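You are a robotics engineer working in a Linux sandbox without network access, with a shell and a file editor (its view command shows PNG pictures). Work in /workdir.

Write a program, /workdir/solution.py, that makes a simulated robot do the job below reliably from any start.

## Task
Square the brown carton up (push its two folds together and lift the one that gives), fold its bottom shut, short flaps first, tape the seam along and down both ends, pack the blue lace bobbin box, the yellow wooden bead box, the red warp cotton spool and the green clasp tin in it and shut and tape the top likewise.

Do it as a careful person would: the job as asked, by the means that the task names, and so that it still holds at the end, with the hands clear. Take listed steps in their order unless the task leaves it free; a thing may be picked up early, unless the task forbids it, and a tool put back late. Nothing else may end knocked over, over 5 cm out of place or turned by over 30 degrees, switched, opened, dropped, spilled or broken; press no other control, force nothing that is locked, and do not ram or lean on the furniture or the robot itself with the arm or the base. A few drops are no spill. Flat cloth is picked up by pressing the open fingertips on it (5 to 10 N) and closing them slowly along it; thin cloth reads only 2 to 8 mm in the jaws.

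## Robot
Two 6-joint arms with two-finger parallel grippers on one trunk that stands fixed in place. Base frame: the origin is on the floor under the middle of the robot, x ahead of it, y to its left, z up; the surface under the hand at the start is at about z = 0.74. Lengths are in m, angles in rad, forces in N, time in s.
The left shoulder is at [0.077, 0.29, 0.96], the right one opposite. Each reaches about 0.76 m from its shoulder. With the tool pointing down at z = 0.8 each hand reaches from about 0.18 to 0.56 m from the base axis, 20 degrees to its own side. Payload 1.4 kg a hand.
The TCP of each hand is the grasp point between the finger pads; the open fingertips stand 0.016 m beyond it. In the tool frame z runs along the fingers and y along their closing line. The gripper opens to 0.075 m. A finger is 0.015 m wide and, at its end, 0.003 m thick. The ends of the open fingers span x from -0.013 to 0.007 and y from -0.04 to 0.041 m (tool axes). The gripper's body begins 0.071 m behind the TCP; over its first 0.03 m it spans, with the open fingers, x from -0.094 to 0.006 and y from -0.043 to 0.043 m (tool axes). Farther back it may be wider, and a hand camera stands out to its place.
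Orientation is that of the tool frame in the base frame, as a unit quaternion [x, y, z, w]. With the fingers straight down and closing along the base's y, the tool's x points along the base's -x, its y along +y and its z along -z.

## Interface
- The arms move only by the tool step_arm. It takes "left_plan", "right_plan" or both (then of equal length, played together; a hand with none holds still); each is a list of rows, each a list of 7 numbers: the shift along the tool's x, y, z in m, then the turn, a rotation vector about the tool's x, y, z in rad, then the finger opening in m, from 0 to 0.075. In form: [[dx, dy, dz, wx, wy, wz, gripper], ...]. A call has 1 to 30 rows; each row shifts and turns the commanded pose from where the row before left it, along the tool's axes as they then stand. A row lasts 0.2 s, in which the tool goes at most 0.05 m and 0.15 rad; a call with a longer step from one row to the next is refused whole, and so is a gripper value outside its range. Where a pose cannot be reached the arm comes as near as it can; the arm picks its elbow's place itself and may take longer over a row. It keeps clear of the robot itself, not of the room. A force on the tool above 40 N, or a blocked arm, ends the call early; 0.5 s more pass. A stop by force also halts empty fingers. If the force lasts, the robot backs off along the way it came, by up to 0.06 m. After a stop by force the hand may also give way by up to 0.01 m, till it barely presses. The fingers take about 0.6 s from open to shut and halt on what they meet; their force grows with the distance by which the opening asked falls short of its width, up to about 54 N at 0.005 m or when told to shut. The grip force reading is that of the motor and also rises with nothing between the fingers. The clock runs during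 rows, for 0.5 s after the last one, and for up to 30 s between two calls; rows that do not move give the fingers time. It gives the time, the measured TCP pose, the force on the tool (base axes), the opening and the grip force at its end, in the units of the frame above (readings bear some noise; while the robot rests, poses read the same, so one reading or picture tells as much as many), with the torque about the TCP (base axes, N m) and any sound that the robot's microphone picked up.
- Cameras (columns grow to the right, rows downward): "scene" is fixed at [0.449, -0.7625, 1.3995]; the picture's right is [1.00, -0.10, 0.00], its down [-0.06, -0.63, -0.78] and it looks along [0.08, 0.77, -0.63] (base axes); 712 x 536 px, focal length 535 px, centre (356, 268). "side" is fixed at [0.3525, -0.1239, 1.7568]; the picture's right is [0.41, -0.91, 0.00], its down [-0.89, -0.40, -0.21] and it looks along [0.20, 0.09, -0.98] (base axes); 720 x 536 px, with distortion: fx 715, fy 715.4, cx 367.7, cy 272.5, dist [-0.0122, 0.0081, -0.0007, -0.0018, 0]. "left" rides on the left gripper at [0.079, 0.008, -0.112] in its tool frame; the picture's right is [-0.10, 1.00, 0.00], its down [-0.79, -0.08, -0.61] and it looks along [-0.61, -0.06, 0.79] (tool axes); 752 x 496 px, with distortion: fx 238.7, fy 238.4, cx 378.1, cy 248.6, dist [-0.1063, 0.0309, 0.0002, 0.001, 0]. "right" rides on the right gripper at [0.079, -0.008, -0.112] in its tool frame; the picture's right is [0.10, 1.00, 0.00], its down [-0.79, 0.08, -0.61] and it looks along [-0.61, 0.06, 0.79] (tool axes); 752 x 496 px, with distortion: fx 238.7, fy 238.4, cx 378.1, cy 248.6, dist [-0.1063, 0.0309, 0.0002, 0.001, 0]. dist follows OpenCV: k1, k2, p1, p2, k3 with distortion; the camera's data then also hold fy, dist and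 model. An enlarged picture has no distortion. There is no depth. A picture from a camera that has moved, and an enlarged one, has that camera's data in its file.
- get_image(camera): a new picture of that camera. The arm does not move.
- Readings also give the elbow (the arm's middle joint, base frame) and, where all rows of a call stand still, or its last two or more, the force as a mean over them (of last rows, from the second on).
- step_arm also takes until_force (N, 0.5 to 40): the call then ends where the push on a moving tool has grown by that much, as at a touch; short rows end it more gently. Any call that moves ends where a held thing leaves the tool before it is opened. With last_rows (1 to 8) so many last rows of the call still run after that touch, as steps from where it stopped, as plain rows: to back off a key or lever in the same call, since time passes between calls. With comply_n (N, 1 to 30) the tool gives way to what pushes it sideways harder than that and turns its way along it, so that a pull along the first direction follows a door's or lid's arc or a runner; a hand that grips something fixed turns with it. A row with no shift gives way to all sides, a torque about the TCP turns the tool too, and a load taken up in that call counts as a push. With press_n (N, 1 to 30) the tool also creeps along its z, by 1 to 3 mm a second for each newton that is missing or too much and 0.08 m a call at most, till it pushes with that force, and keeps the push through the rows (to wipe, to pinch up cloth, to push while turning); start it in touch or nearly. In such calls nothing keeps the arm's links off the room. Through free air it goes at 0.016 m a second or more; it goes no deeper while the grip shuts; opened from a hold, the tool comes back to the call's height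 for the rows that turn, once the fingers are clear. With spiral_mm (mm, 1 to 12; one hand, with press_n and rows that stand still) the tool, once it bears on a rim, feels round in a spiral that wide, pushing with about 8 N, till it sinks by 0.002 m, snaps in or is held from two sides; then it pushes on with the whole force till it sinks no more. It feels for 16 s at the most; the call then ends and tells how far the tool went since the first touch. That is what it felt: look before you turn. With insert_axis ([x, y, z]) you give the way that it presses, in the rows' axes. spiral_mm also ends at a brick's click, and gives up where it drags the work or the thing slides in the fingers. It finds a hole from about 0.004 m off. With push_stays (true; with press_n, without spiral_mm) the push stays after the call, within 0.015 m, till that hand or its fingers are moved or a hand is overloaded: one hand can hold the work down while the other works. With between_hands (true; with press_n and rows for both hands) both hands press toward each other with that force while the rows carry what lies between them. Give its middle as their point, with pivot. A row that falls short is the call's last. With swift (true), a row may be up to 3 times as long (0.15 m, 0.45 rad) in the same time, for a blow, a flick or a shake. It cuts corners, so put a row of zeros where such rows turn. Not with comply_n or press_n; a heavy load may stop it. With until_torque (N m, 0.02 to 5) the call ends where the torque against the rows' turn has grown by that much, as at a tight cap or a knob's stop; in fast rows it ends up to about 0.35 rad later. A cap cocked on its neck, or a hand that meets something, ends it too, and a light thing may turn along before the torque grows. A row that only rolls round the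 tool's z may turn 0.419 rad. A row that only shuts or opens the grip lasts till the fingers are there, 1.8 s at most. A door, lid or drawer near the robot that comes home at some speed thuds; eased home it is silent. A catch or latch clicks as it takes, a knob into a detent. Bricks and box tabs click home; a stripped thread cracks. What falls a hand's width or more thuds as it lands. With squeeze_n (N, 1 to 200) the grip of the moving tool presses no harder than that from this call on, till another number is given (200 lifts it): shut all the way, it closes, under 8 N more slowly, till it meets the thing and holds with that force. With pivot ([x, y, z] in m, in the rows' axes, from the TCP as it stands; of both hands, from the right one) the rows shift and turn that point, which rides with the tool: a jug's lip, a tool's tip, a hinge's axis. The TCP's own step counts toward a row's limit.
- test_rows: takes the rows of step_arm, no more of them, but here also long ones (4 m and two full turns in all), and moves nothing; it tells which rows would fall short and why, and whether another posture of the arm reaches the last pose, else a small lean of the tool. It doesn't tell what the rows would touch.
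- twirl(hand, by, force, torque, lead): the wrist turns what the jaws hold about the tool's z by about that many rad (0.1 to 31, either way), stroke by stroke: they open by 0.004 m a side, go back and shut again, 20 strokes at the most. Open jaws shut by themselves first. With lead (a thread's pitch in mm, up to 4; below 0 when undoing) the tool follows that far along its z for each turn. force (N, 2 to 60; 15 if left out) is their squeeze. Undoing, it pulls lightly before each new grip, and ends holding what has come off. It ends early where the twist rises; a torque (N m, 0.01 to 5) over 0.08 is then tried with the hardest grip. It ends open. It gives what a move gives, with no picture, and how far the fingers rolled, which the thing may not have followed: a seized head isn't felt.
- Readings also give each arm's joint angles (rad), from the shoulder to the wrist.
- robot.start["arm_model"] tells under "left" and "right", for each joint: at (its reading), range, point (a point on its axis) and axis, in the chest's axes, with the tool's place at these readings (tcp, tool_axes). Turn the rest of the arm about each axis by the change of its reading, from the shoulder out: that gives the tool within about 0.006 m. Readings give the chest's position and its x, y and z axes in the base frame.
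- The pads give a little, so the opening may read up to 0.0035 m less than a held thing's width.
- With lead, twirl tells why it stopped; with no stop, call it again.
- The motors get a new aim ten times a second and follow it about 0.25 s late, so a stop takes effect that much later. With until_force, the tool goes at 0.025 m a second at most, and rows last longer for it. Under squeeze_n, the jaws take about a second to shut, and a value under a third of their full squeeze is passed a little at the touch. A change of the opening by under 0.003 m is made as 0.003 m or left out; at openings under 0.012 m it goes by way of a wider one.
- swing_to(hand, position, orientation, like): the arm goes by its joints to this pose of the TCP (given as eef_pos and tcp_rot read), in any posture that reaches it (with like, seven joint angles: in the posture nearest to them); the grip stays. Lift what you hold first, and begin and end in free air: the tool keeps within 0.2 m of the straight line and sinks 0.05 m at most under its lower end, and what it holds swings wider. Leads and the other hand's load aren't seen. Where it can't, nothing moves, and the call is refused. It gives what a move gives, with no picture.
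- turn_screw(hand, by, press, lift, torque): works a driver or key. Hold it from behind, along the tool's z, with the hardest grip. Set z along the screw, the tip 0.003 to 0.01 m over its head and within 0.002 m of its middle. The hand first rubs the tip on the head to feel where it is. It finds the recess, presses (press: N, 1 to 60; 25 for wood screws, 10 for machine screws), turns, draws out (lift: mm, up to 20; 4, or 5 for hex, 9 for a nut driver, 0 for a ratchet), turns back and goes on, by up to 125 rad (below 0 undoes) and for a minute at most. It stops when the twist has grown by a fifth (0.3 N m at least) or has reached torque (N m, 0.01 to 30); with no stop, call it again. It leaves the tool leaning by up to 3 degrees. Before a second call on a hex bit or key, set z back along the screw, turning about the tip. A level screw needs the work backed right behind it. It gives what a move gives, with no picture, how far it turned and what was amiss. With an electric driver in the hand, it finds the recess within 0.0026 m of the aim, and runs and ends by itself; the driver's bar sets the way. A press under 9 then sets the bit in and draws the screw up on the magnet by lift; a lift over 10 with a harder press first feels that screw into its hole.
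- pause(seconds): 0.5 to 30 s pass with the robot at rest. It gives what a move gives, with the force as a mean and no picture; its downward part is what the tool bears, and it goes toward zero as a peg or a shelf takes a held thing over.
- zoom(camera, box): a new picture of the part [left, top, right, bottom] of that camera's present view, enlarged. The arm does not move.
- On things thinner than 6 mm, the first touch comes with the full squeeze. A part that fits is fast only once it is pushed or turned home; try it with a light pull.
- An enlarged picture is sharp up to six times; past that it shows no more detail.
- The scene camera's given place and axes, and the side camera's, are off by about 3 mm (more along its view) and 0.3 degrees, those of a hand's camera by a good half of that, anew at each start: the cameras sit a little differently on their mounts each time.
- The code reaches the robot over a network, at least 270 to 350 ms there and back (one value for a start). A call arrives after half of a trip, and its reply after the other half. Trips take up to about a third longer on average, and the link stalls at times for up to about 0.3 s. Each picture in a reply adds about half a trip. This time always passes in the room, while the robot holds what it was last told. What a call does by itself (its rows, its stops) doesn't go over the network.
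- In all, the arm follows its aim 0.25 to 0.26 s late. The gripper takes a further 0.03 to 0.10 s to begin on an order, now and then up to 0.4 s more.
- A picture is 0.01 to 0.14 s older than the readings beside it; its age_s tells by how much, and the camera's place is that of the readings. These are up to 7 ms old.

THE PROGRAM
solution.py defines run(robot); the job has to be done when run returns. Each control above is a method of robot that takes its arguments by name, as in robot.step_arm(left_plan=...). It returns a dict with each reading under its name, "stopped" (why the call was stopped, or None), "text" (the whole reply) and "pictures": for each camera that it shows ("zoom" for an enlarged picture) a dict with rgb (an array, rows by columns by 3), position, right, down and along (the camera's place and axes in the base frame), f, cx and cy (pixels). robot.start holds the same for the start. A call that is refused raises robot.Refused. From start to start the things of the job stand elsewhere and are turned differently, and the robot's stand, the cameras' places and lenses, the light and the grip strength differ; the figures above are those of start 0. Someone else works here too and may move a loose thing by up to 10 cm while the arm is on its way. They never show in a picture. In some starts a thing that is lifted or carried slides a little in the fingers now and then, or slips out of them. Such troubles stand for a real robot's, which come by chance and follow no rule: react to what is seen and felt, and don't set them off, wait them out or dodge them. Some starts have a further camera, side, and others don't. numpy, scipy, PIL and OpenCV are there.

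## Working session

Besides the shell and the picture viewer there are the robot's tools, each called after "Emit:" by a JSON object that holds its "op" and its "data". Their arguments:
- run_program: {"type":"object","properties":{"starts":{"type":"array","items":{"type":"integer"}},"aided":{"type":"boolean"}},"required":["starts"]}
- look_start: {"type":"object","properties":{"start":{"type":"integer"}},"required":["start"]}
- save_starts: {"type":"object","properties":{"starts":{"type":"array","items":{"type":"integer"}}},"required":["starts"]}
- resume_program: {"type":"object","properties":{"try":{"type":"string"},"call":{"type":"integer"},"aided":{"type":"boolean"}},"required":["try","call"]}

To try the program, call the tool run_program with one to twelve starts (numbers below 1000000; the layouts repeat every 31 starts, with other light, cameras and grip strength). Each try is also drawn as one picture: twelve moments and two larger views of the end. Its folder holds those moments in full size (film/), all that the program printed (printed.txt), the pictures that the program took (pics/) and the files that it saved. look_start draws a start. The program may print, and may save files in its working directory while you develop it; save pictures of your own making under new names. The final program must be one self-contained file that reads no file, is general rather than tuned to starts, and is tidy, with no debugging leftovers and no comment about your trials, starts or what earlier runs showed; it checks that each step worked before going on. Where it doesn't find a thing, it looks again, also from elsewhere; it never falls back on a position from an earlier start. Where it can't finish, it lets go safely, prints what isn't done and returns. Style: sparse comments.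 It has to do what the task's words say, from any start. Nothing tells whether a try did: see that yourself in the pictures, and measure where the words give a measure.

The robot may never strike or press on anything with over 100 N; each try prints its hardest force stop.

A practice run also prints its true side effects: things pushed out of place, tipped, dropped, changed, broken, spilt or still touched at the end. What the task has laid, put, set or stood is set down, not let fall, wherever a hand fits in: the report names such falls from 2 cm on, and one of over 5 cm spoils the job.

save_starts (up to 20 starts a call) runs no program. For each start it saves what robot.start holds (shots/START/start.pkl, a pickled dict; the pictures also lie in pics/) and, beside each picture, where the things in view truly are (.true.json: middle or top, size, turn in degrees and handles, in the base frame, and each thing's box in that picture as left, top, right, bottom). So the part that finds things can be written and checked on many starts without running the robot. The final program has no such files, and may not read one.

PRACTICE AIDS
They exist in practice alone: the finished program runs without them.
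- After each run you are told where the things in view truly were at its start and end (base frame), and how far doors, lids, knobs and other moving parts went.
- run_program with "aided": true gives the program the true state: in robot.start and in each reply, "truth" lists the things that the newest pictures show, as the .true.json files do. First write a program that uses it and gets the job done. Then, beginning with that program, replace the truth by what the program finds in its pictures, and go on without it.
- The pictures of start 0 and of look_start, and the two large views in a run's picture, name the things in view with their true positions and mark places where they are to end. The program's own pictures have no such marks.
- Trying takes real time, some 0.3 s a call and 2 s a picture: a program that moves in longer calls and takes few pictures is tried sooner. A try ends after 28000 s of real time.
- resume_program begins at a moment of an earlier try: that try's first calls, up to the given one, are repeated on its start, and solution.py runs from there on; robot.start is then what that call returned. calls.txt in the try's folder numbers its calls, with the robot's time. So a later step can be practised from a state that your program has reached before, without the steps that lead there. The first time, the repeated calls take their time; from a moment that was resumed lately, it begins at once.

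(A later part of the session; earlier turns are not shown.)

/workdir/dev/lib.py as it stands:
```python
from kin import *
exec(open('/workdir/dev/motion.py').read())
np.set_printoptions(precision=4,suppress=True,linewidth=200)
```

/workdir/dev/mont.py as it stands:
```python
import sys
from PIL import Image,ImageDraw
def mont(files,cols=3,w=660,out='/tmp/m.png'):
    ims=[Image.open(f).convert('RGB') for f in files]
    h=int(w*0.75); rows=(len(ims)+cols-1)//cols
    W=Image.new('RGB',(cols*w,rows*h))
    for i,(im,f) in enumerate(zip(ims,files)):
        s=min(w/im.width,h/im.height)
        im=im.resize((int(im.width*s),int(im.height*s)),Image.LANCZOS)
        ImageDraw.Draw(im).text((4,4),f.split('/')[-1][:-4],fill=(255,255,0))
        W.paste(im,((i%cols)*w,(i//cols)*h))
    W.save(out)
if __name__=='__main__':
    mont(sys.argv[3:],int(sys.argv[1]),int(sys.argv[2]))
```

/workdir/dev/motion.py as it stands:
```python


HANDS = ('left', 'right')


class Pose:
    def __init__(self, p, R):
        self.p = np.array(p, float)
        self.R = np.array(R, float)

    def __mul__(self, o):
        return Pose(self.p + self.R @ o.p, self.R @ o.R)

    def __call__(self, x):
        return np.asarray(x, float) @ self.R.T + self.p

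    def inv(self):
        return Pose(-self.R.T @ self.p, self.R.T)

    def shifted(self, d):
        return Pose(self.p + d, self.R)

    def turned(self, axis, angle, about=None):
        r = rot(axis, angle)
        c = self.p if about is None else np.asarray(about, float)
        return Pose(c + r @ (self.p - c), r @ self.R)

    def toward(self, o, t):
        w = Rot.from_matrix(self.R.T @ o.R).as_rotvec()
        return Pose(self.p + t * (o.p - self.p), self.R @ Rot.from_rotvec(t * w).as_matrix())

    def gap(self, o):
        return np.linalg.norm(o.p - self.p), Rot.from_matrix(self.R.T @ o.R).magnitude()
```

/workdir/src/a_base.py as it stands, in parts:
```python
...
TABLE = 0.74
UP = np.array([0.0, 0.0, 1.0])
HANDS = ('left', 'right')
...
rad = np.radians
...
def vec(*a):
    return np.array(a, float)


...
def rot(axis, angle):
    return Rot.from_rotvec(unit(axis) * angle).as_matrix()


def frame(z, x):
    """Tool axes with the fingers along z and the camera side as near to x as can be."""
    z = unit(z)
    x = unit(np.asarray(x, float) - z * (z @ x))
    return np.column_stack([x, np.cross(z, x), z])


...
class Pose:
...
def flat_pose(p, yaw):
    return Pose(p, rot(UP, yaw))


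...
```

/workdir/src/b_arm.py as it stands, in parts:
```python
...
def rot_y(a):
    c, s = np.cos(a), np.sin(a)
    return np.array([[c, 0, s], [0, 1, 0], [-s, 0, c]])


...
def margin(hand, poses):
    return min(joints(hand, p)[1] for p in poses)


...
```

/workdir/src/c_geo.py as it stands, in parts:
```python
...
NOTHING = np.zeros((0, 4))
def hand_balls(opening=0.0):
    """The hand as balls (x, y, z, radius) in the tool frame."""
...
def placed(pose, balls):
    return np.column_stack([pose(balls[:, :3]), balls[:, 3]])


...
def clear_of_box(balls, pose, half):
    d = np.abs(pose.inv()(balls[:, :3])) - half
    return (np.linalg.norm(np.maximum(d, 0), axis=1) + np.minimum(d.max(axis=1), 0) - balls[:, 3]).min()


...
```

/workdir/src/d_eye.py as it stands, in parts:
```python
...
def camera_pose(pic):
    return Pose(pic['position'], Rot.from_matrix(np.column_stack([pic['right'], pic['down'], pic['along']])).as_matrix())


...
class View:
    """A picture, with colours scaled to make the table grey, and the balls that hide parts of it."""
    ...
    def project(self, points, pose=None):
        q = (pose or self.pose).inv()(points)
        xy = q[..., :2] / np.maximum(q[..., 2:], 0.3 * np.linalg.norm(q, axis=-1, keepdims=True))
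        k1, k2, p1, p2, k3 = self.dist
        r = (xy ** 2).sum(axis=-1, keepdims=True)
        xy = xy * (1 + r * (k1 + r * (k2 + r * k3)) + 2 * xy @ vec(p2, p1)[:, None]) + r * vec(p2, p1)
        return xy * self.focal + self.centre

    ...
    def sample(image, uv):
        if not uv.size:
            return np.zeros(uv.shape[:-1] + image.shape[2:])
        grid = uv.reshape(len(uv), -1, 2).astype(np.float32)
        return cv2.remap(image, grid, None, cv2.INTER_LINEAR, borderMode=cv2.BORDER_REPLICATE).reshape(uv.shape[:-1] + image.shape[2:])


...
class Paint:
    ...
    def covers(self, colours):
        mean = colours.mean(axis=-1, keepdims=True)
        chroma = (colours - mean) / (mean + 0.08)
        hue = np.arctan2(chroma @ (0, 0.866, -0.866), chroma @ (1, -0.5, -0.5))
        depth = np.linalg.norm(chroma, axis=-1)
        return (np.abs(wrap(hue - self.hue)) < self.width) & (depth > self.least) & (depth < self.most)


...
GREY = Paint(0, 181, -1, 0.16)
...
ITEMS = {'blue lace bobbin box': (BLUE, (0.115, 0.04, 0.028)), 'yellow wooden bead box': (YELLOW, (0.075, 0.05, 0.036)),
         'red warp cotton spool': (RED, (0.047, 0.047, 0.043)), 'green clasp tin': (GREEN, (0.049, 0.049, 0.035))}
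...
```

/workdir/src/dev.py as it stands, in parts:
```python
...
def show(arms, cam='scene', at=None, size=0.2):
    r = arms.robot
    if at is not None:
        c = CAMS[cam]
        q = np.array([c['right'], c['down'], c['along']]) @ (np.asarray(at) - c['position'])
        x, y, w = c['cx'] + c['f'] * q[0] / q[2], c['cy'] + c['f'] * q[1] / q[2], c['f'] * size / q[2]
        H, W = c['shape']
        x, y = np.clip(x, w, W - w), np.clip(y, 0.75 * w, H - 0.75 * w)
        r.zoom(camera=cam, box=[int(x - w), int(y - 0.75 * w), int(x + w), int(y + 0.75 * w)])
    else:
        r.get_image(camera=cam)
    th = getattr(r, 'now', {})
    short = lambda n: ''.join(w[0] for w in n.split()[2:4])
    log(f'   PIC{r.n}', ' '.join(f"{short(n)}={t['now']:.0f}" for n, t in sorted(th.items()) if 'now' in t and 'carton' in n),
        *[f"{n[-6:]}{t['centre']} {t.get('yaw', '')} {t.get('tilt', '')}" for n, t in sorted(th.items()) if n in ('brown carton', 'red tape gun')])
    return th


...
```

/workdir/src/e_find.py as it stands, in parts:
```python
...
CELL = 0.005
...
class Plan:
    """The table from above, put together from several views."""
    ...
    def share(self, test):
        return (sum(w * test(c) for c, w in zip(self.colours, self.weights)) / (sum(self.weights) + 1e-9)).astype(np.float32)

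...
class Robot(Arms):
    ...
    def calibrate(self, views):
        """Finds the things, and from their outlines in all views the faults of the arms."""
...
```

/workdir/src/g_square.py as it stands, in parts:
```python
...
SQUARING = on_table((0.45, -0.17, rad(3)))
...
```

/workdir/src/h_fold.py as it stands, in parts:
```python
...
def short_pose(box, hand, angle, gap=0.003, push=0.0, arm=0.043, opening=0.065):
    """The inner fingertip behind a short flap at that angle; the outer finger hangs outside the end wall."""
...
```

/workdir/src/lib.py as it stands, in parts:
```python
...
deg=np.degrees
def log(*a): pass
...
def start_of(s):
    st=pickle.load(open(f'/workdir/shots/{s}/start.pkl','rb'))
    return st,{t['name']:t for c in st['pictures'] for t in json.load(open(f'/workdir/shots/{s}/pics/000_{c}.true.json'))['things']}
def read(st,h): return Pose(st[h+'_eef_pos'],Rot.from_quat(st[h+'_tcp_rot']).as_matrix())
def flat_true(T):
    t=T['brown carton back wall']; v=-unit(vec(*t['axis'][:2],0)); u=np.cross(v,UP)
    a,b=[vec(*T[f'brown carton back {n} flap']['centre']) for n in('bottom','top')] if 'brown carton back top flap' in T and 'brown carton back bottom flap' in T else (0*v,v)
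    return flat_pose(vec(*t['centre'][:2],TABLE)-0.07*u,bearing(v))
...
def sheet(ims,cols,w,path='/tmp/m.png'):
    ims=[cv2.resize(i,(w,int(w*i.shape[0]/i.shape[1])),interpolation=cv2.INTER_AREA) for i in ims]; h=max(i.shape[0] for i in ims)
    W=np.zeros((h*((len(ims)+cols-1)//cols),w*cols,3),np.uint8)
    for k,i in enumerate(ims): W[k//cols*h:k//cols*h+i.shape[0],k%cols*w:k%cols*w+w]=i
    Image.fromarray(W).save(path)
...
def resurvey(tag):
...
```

View /tmp/m.png

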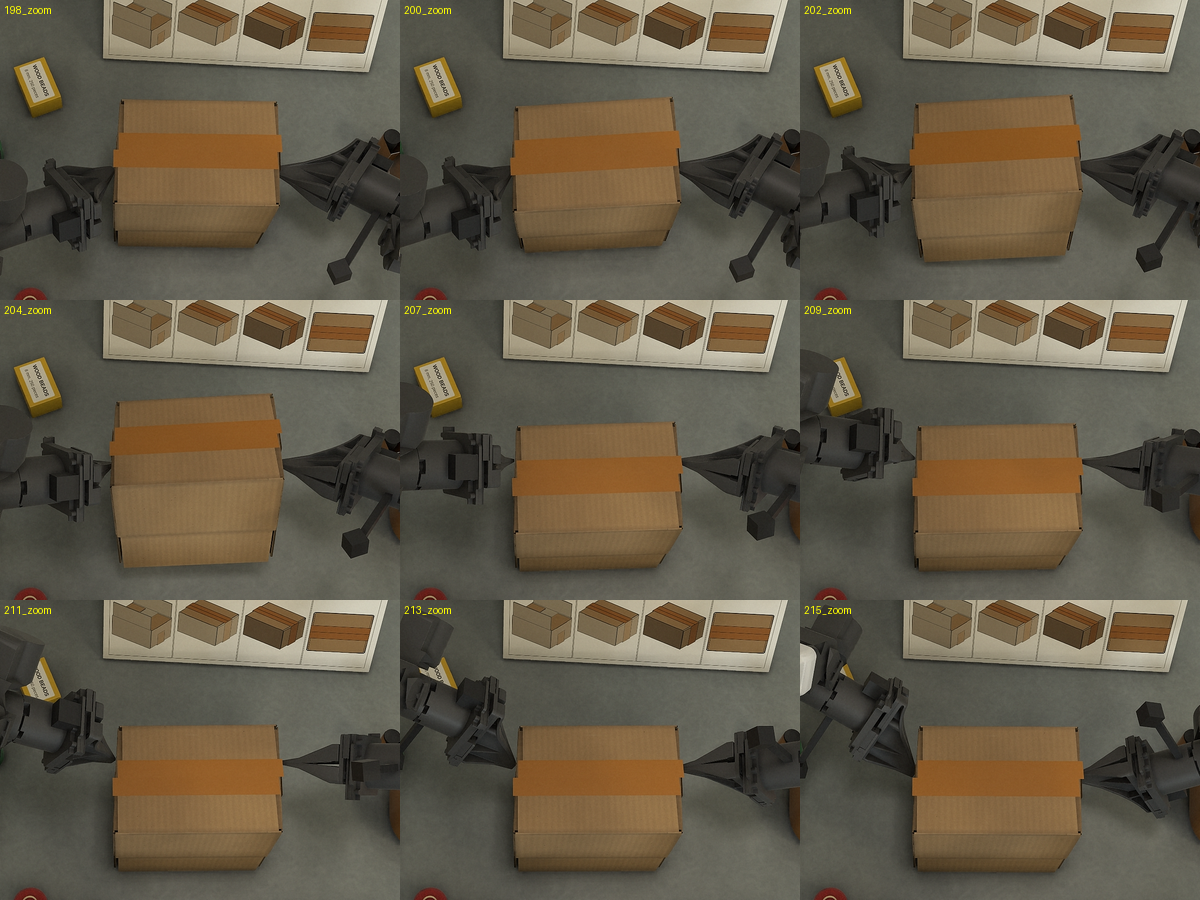

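```bash
cd /workdir; cat > /tmp/k.py <<'E'
exec(open('/workdir/src/lib.py').read())
def walls(spread,long=0):
    B=[]
    for s in -1,1:
        B.append((flat_pose((s*0.07,0,-0.05),0),vec(0.0015,0.1,0.05)))
        B.append((flat_pose((0,s*0.1,-0.05),0),vec(0.07,0.0015,0.047)))
        f=Pose((s*0.07,0,0),rot((0,1,0),s*rad(long))); B.append((Pose(f((0,0,0.035)),f.R),vec(0.0015,0.098,0.035)))
        f=Pose((0,s*0.1,-0.003),rot((1,0,0),-s*rad(spread))); B.append((Pose(f((0,0,0.035)),f.R),vec(0.067,0.0015,0.035)))
    return B
def HB(o):
    b=hand_balls(o); b[np.isclose(b[:,0],0.079),3]=0.025; return b
def pose(x,y,z,pitch,lean,side):
    R=frame(-UP,(0,side,0)); R=R@rot_y(rad(pitch))
    return Pose((x,y,z),rot((0,1,0),rad(lean))@R)
FL=-0.097
print(pose(0,0,0,20,0,1)((0.079,0,-0.112)))
for spread in 0,20,35,50:
    W=walls(spread); print('spread',spread)
    for name,h,w,x in ('blue',.028,.04,-.033),('spool',.043,.047,.028),('yel',.036,.05,.028),('tin',.035,.049,-.033):
        row=[]
        for y in -0.06,-0.045,-0.03,-0.015,0,0.015,0.03,0.045,0.06:
            best=(-9,)
            for pitch in range(-35,36,5):
                for lean in 0,4,8:
                    p=pose(x,y,FL+h-0.001,pitch,-np.sign(x)*lean,1); b=placed(p,HB(w+0.012))
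                    c=min(clear_of_box(b,*k) for k in W)
                    best=max(best,(round(min(c,0.012),3),-abs(pitch),pitch,-lean))
            row.append(f'{best[0]*1000:.0f}/{best[2]}/{-best[3]}')
        print('  ',name.ljust(6),'  '.join(r.ljust(9) for r in row))
E
time python3 /tmp/k.py
```

```text
[0.     0.0359 0.1323]
spread 0
   blue   1/-35/8    -0/-25/8   -2/-15/8   -4/-5/4    -3/-35/4   0/10/8     -0/-15/8   0/-20/8    0/0/8    
   spool  2/-35/8    -0/-25/8   -2/-15/4   -4/-5/4    -3/-35/4   0/10/8     -0/-15/8   0/-20/8    0/0/8    
   yel    1/-35/8    -0/-25/8   -2/-15/4   -4/-5/4    -3/-35/4   0/10/8     -0/-15/8   0/-20/8    0/0/8    
   tin    -4/15/8    -4/-25/8   -3/-15/8   -4/-5/8    -4/5/8     -4/10/8    -3/-15/8   -3/-10/8   -3/0/8   
spread 20
   blue   1/-30/8    1/-20/8    1/-15/8    1/-5/8     1/0/8      1/5/8      1/10/8     1/-15/8    1/-10/8  
   spool  2/-25/8    3/-20/8    3/-10/8    3/-5/8     3/0/8      3/5/8      2/10/8     1/15/8     0/20/8   
   yel    1/-25/8    1/-20/8    1/-10/8    1/-5/8     1/0/8      1/5/8      1/10/8     -0/15/8    1/-10/8  
   tin    -4/-10/8   -3/-20/8   -3/-10/8   -3/-5/8    -3/0/8     -3/0/8     -4/10/8    -3/-15/8   -3/-10/8 
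spread 35
   blue   1/-25/8    1/-20/8    1/-10/8    1/-5/8     1/0/8      1/0/8      1/5/8      1/10/8     1/-15/8  
   spool  2/-25/8    3/-15/8    3/-10/8    3/0/8      3/0/8      3/0/8      3/5/8      2/10/8     2/-20/8  
   yel    1/-25/8    1/-15/8    1/-10/8    1/-5/8     1/0/8      1/0/8      1/5/8      1/10/8     -0/15/8  
   tin    -3/-20/8   -3/-15/8   -3/-5/8    -3/0/8     -3/0/8     -3/0/8     -3/5/8     -3/-20/8   -3/-15/8 
spread 50
   blue   1/-25/8    1/-20/8    1/-10/8    1/-5/8     1/0/8      1/0/8      1/0/8      1/5/8      1/10/8   
   spool  3/-20/8    3/-15/8    3/-5/8     3/0/8      3/0/8      3/0/8      3/0/8      3/0/8      3/5/8    
   yel    1/-20/8    1/-15/8    1/-10/8    1/0/8      1/0/8      1/0/8      1/0/8      1/5/8      1/10/8   
   tin    -3/-20/8   -3/-15/8   -3/-5/8    -3/0/8     -3/0/8     -3/0/8     -3/0/8     -3/0/8     -3/5/8   
real	0m2.203s
user	0m2.246s
sys	0m0.069s
```

```bash
cd /workdir; cat > /tmp/k.py <<'E'
exec(open('/workdir/src/lib.py').read())
ims=[]
S=300
def px(p): return (int((0.6-p[1])*S),int((0.95-p[0])*S))
for s in range(31):
    st,T=start_of(s)
    pic=st['pictures']['scene']; v=View(pic,camera_pose(pic),NOTHING)
    X,Y=np.meshgrid(0.95-np.arange(int(.8*S))/S,0.6-np.arange(int(1.3*S))/S,indexing='ij')
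    im=v.sample(v.rgb,v.project(np.dstack([X,Y,X*0+TABLE]))).astype(np.uint8).copy()
    im=(im*0.8).astype(np.uint8)
    def poly(P,c): cv2.polylines(im,[np.array([px(p) for p in P])],True,c,1,cv2.LINE_AA)
    f=flat_true(T); poly(f([(-.12,-.17,0),(.12,-.17,0),(.12,.17,0),(-.12,.17,0)]),(255,160,0)); cv2.arrowedLine(im,px(f.p),px(f((0.08,0,0))),(255,160,0),1)
    poly(SQUARING([(-.12,-.17,0),(.12,-.17,0),(.12,.17,0),(-.12,.17,0)]),(255,255,255))
    for n,c in zip(ITEMS,((80,120,255),(255,255,0),(255,0,0),(0,255,0))):
        if n in T: cv2.circle(im,px(T[n]['centre']),6,c,2)
    if 'red tape gun' in T:
        g=flat_pose(T['red tape gun']['centre'],rad(T['red tape gun']['yaw'])); cv2.arrowedLine(im,px(g((-.15,0,0))),px(g((.15,0,0))),(255,0,255),2)
    cv2.putText(im,str(s),(3,18),0,0.7,(255,255,255),2)
    ims.append(im)
sheet(ims,5,390)
E
time python3 /tmp/k.py
```

```text
real	0m2.421s
user	0m2.358s
sys	0m0.178s
```

View /tmp/m.png

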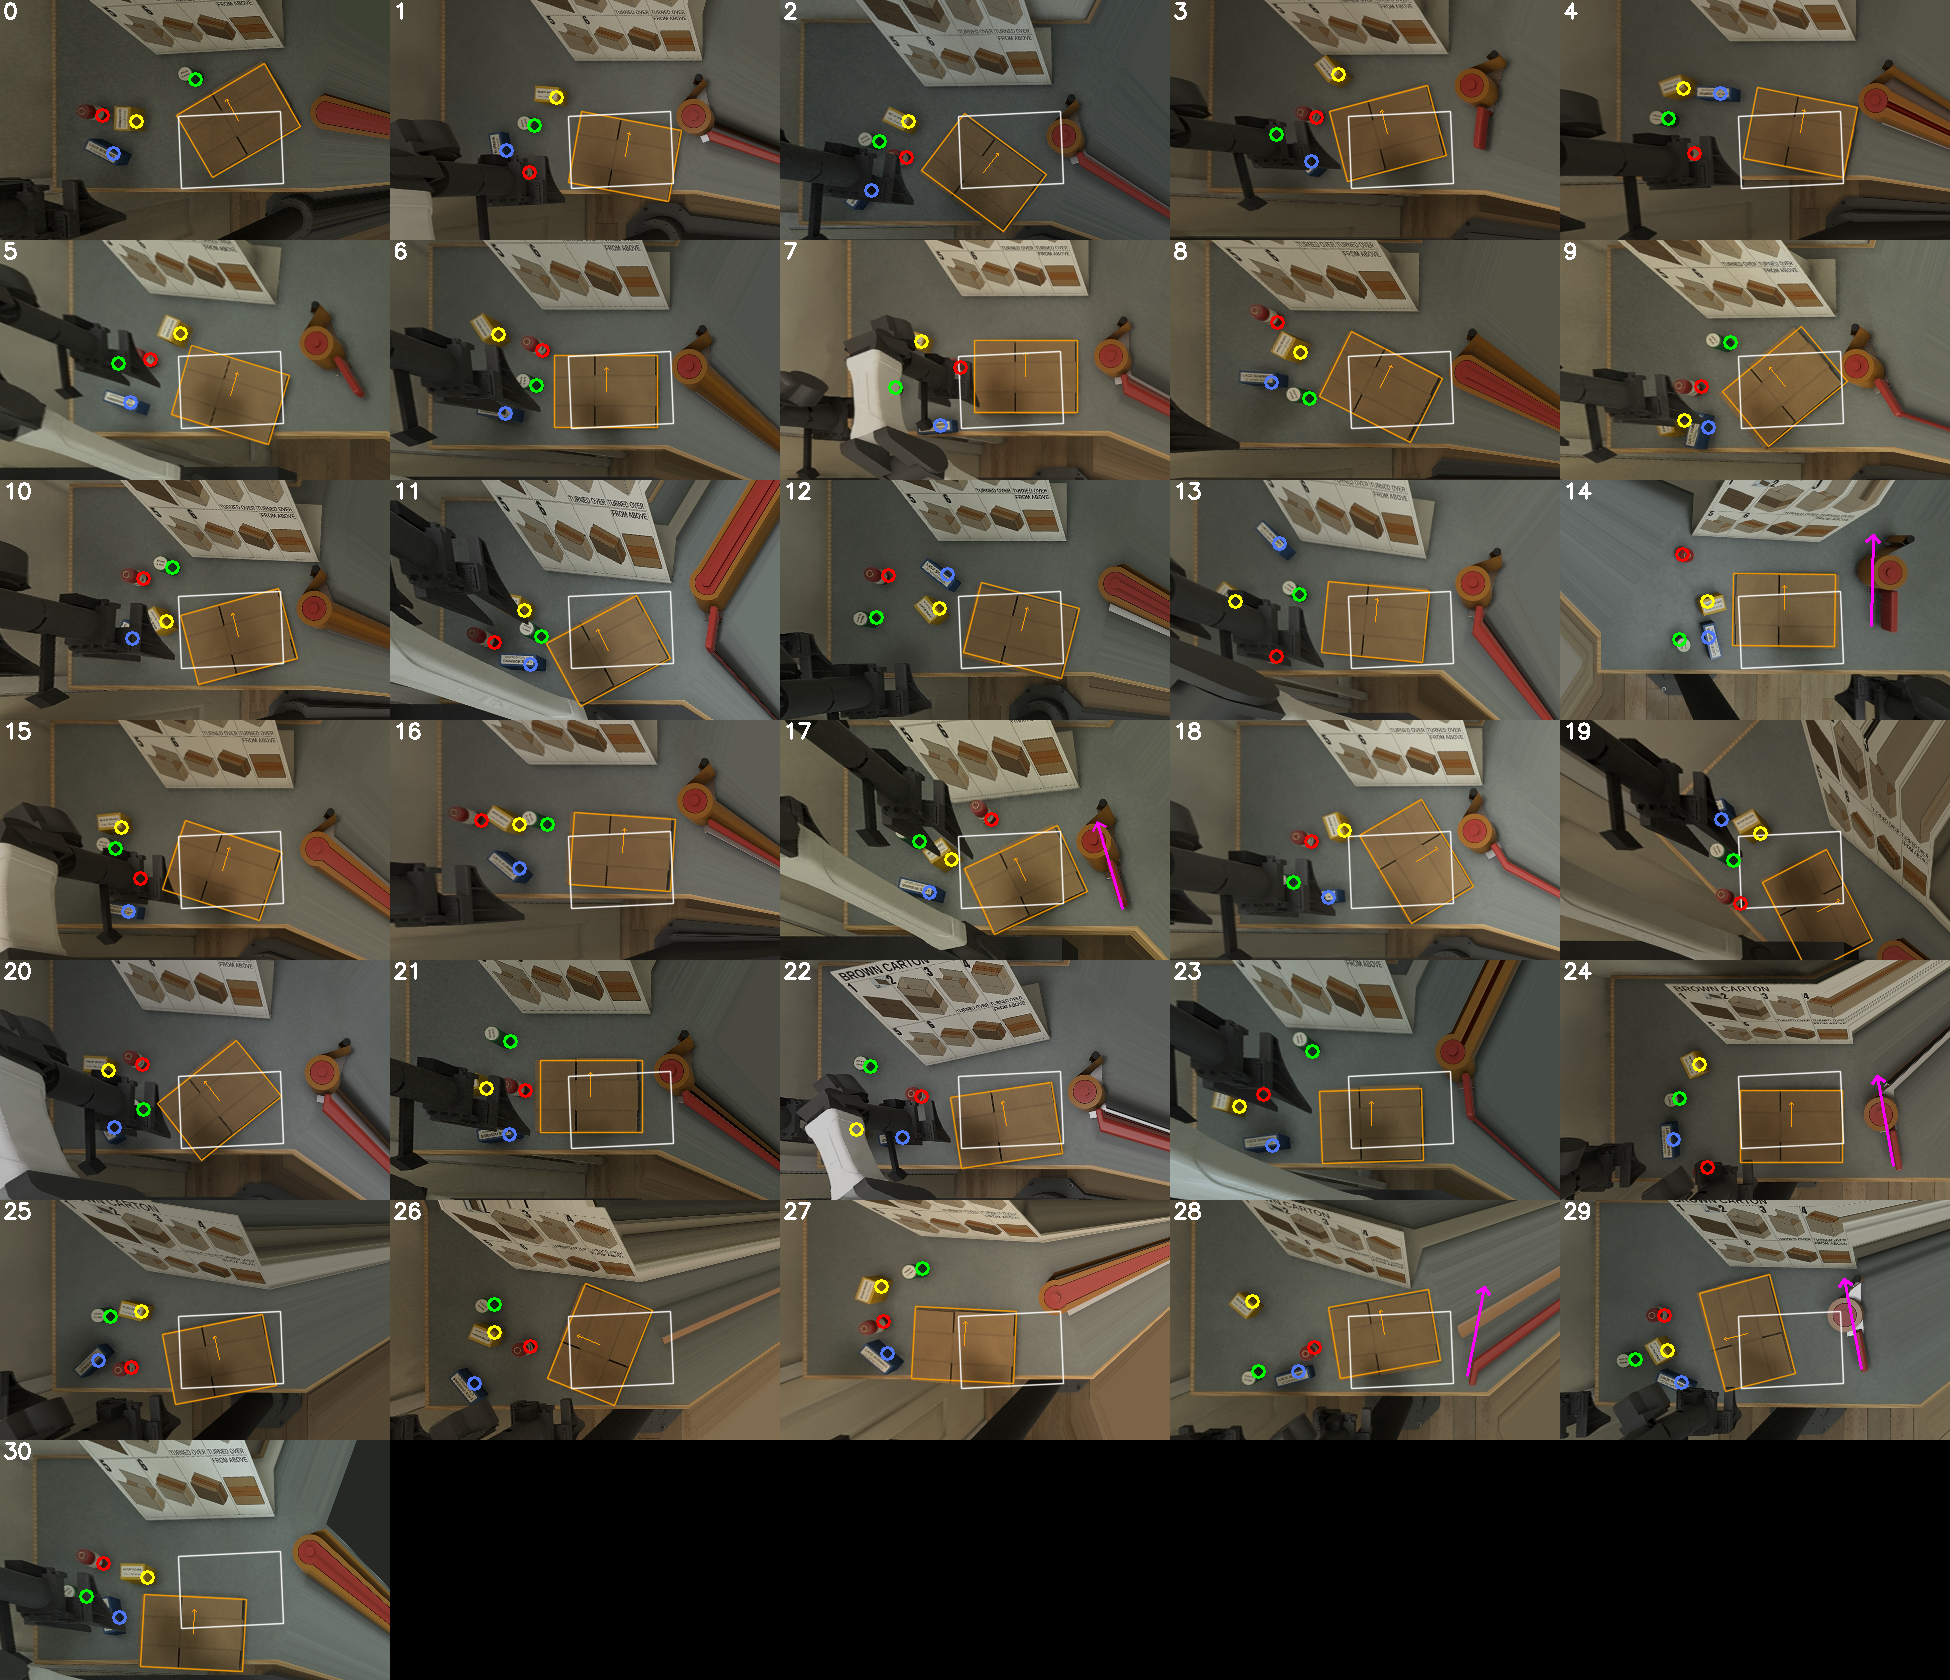

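```bash
cd /workdir; cat > /tmp/k.py <<'E'
exec(open('/workdir/src/lib.py').read())
ims=[]
for tag in '043_start24','043_start25','043_start27','043_start28','048_start6','048_start16':
    A,views,T=resurvey(tag); A.calibrate(views)
    P=Plan(views,0.0)
    col=sum(w[...,None]*c for c,w in zip(P.colours,P.weights))/(sum(P.weights)[...,None]+1e-9)
    ims.append(np.clip(col[::-1,::-1]*110,0,255).astype(np.uint8))
    g=P.share(lambda c: GREY.covers(c)&(np.abs(np.log(c[...,1]+1e-3))<0.45))
    ims.append(np.dstack([g[::-1,::-1]*255]*3).astype(np.uint8))
    pickle.dump((A.things,A.fault,A.fixed,A.mount),open(f'/tmp/cal_{tag}.pkl','wb'))
ims=[cv2.resize(i,None,fx=2,fy=2) for i in ims]
for i in ims:
    for y in np.arange(-0.8,0.6,0.2): cv2.putText(i,f'{y:.1f}',(int((0.6-y)/CELL*2)-12,335),0,0.4,(255,255,0))
    for x in np.arange(0.2,0.95,0.1): cv2.putText(i,f'{x:.1f}',(0,int((0.95-x)/CELL*2)+4),0,0.4,(255,255,0))
sheet(ims,4,480)
E
time python3 /tmp/k.py
```

```text
real	0m52.836s
user	1m27.048s
sys	0m3.577s
```

View /tmp/m.png

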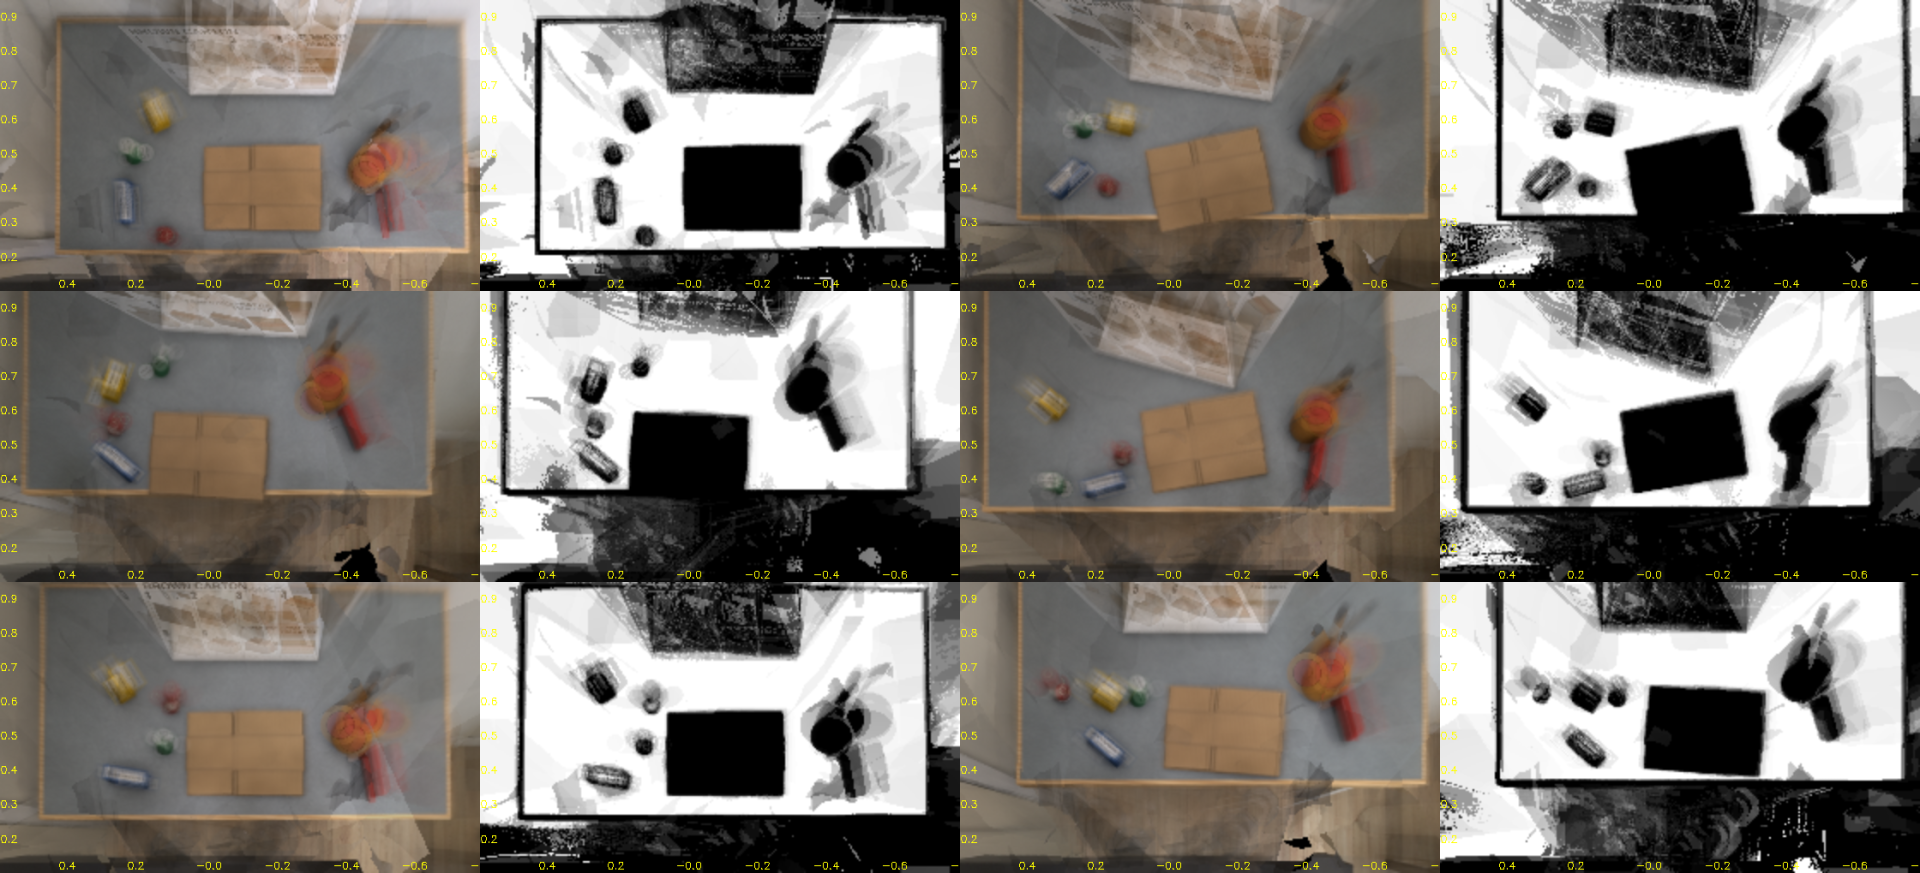

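```bash
cd /workdir; ls runs/05[0-6]_*/pics/*right.png | head -20; python3 dev/mont.py 2 752 $(ls runs/05[0-6]_*/pics/*right.png | grep -v /000_ | head -4)
cat > /tmp/k.py <<'E'
exec(open('/workdir/src/lib.py').read())
def slot(box,x,y,z,pitch,lean,side):
    R=frame(-UP,(0,side,0))@rot_y(rad(pitch))
    return box*Pose((x,side*y,z),rot((0,1,0),-np.sign(x)*rad(lean))@R)
res=[]
for cx in 0.43,0.45:
 for cy in -0.14,-0.18,-0.22,-0.26:
  for yaw in -20,-10,0,10,20,30,42:
    box=flat_pose((cx,cy,0.846),rad(yaw))
    sp=[deg(margin(h,[short_pose(box,h,a,-0.003,-3.5) for a in (0,-45,-88)]+[short_pose(box,h,0,-0.03,arm=0.09),short_pose(box,h,0,0.085,arm=0.02)]+[short_pose(box,h,a,push=3.5) for a in (0,45,90,115)])) for h in HANDS]
    ins=[]
    for side in 1,-1:
        ins.append(deg(margin('right',[slot(box,x*(1 if z<-0.02 else .6),y,z,p,10 if z<-0.02 else 0,side) for x,y,p in ((-.03,-.015,-8),(-.03,.06,8),(.03,-.026,-12),(.03,.04,5)) for z in (-0.07,-0.03,0.02)])))
    print(cx,cy,yaw,np.round(sp),np.round(ins))
E
python3 /tmp/k.py
```

```text
runs/050_start24/pics/126_right.png
runs/050_start24/pics/167_right.png
runs/052_start24/pics/189_right.png
runs/055_start24/pics/113_right.png
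runs/055_start24/pics/129_right.png
runs/056_start24/pics/103_right.png
runs/056_start24/pics/119_right.png
0.43 -0.14 -20 [17. 36.] [-17.  22.]
0.43 -0.14 -10 [27. 45.] [-6. 23.]
0.43 -0.14 0 [35. 52.] [ 4. 24.]
0.43 -0.14 10 [41. 50.] [15. 26.]
0.43 -0.14 20 [43. 35.] [25. 27.]
0.43 -0.14 30 [41. 15.] [26. 22.]
0.43 -0.14 42 [29. -2.] [25.  9.]
0.43 -0.18 -20 [ 7. 39.] [-11.  25.]
0.43 -0.18 -10 [17. 45.] [-1. 26.]
0.43 -0.18 0 [24. 53.] [10. 27.]
0.43 -0.18 10 [29. 47.] [21. 28.]
0.43 -0.18 20 [30. 29.] [29. 27.]
0.43 -0.18 30 [28.  9.] [28. 16.]
0.43 -0.18 42 [20. -2.] [26.  4.]
0.43 -0.22 -20 [-2. 40.] [-5. 27.]
0.43 -0.22 -10 [ 6. 47.] [ 5. 28.]
0.43 -0.22 0 [12. 50.] [16. 29.]
0.43 -0.22 10 [16. 41.] [27. 30.]
0.43 -0.22 20 [17. 21.] [30. 21.]
0.43 -0.22 30 [13.  2.] [28. 10.]
0.43 -0.22 42 [ 5. -2.] [27. -3.]
0.43 -0.26 -20 [-2. 43.] [ 1. 28.]
0.43 -0.26 -10 [-2. 50.] [12. 29.]
0.43 -0.26 0 [-0. 46.] [23. 31.]
0.43 -0.26 10 [ 3. 31.] [31. 25.]
0.43 -0.26 20 [ 2. 12.] [30. 14.]
0.43 -0.26 30 [-1. -2.] [29.  4.]
0.43 -0.26 42 [-2. -2.] [27. -9.]
0.45 -0.14 -20 [10. 40.] [-16.  19.]
0.45 -0.14 -10 [21. 50.] [-5. 20.]
0.45 -0.14 0 [29. 55.] [ 5. 21.]
0.45 -0.14 10 [35. 48.] [16. 23.]
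0.45 -0.14 20 [37. 27.] [23. 24.]
0.45 -0.14 30 [36.  6.] [23. 21.]
0.45 -0.14 42 [30. -2.] [22.  8.]
0.45 -0.18 -20 [ 0. 43.] [-10.  22.]
0.45 -0.18 -10 [11. 50.] [ 0. 23.]
0.45 -0.18 0 [18. 52.] [11. 24.]
0.45 -0.18 10 [23. 41.] [21. 26.]
0.45 -0.18 20 [25. 21.] [26. 26.]
0.45 -0.18 30 [23.  1.] [25. 15.]
0.45 -0.18 42 [16. -2.] [23.  3.]
0.45 -0.22 -20 [-2. 45.] [-4. 24.]
0.45 -0.22 -10 [-1. 52.] [ 6. 25.]
0.45 -0.22 0 [ 7. 49.] [17. 27.]
0.45 -0.22 10 [11. 33.] [27. 28.]
0.45 -0.22 20 [12. 13.] [27. 20.]
0.45 -0.22 30 [ 9. -2.] [26. 10.]
0.45 -0.22 42 [ 1. -2.] [24. -3.]
0.45 -0.26 -20 [-2. 48.] [ 2. 26.]
0.45 -0.26 -10 [-2. 52.] [12. 27.]
0.45 -0.26 0 [-2. 44.] [23. 28.]
0.45 -0.26 10 [-2. 24.] [28. 25.]
0.45 -0.26 20 [-2.  4.] [27. 14.]
0.45 -0.26 30 [-2. -2.] [26.  3.]
0.45 -0.26 42 [-2. -2.] [25. -9.]
```

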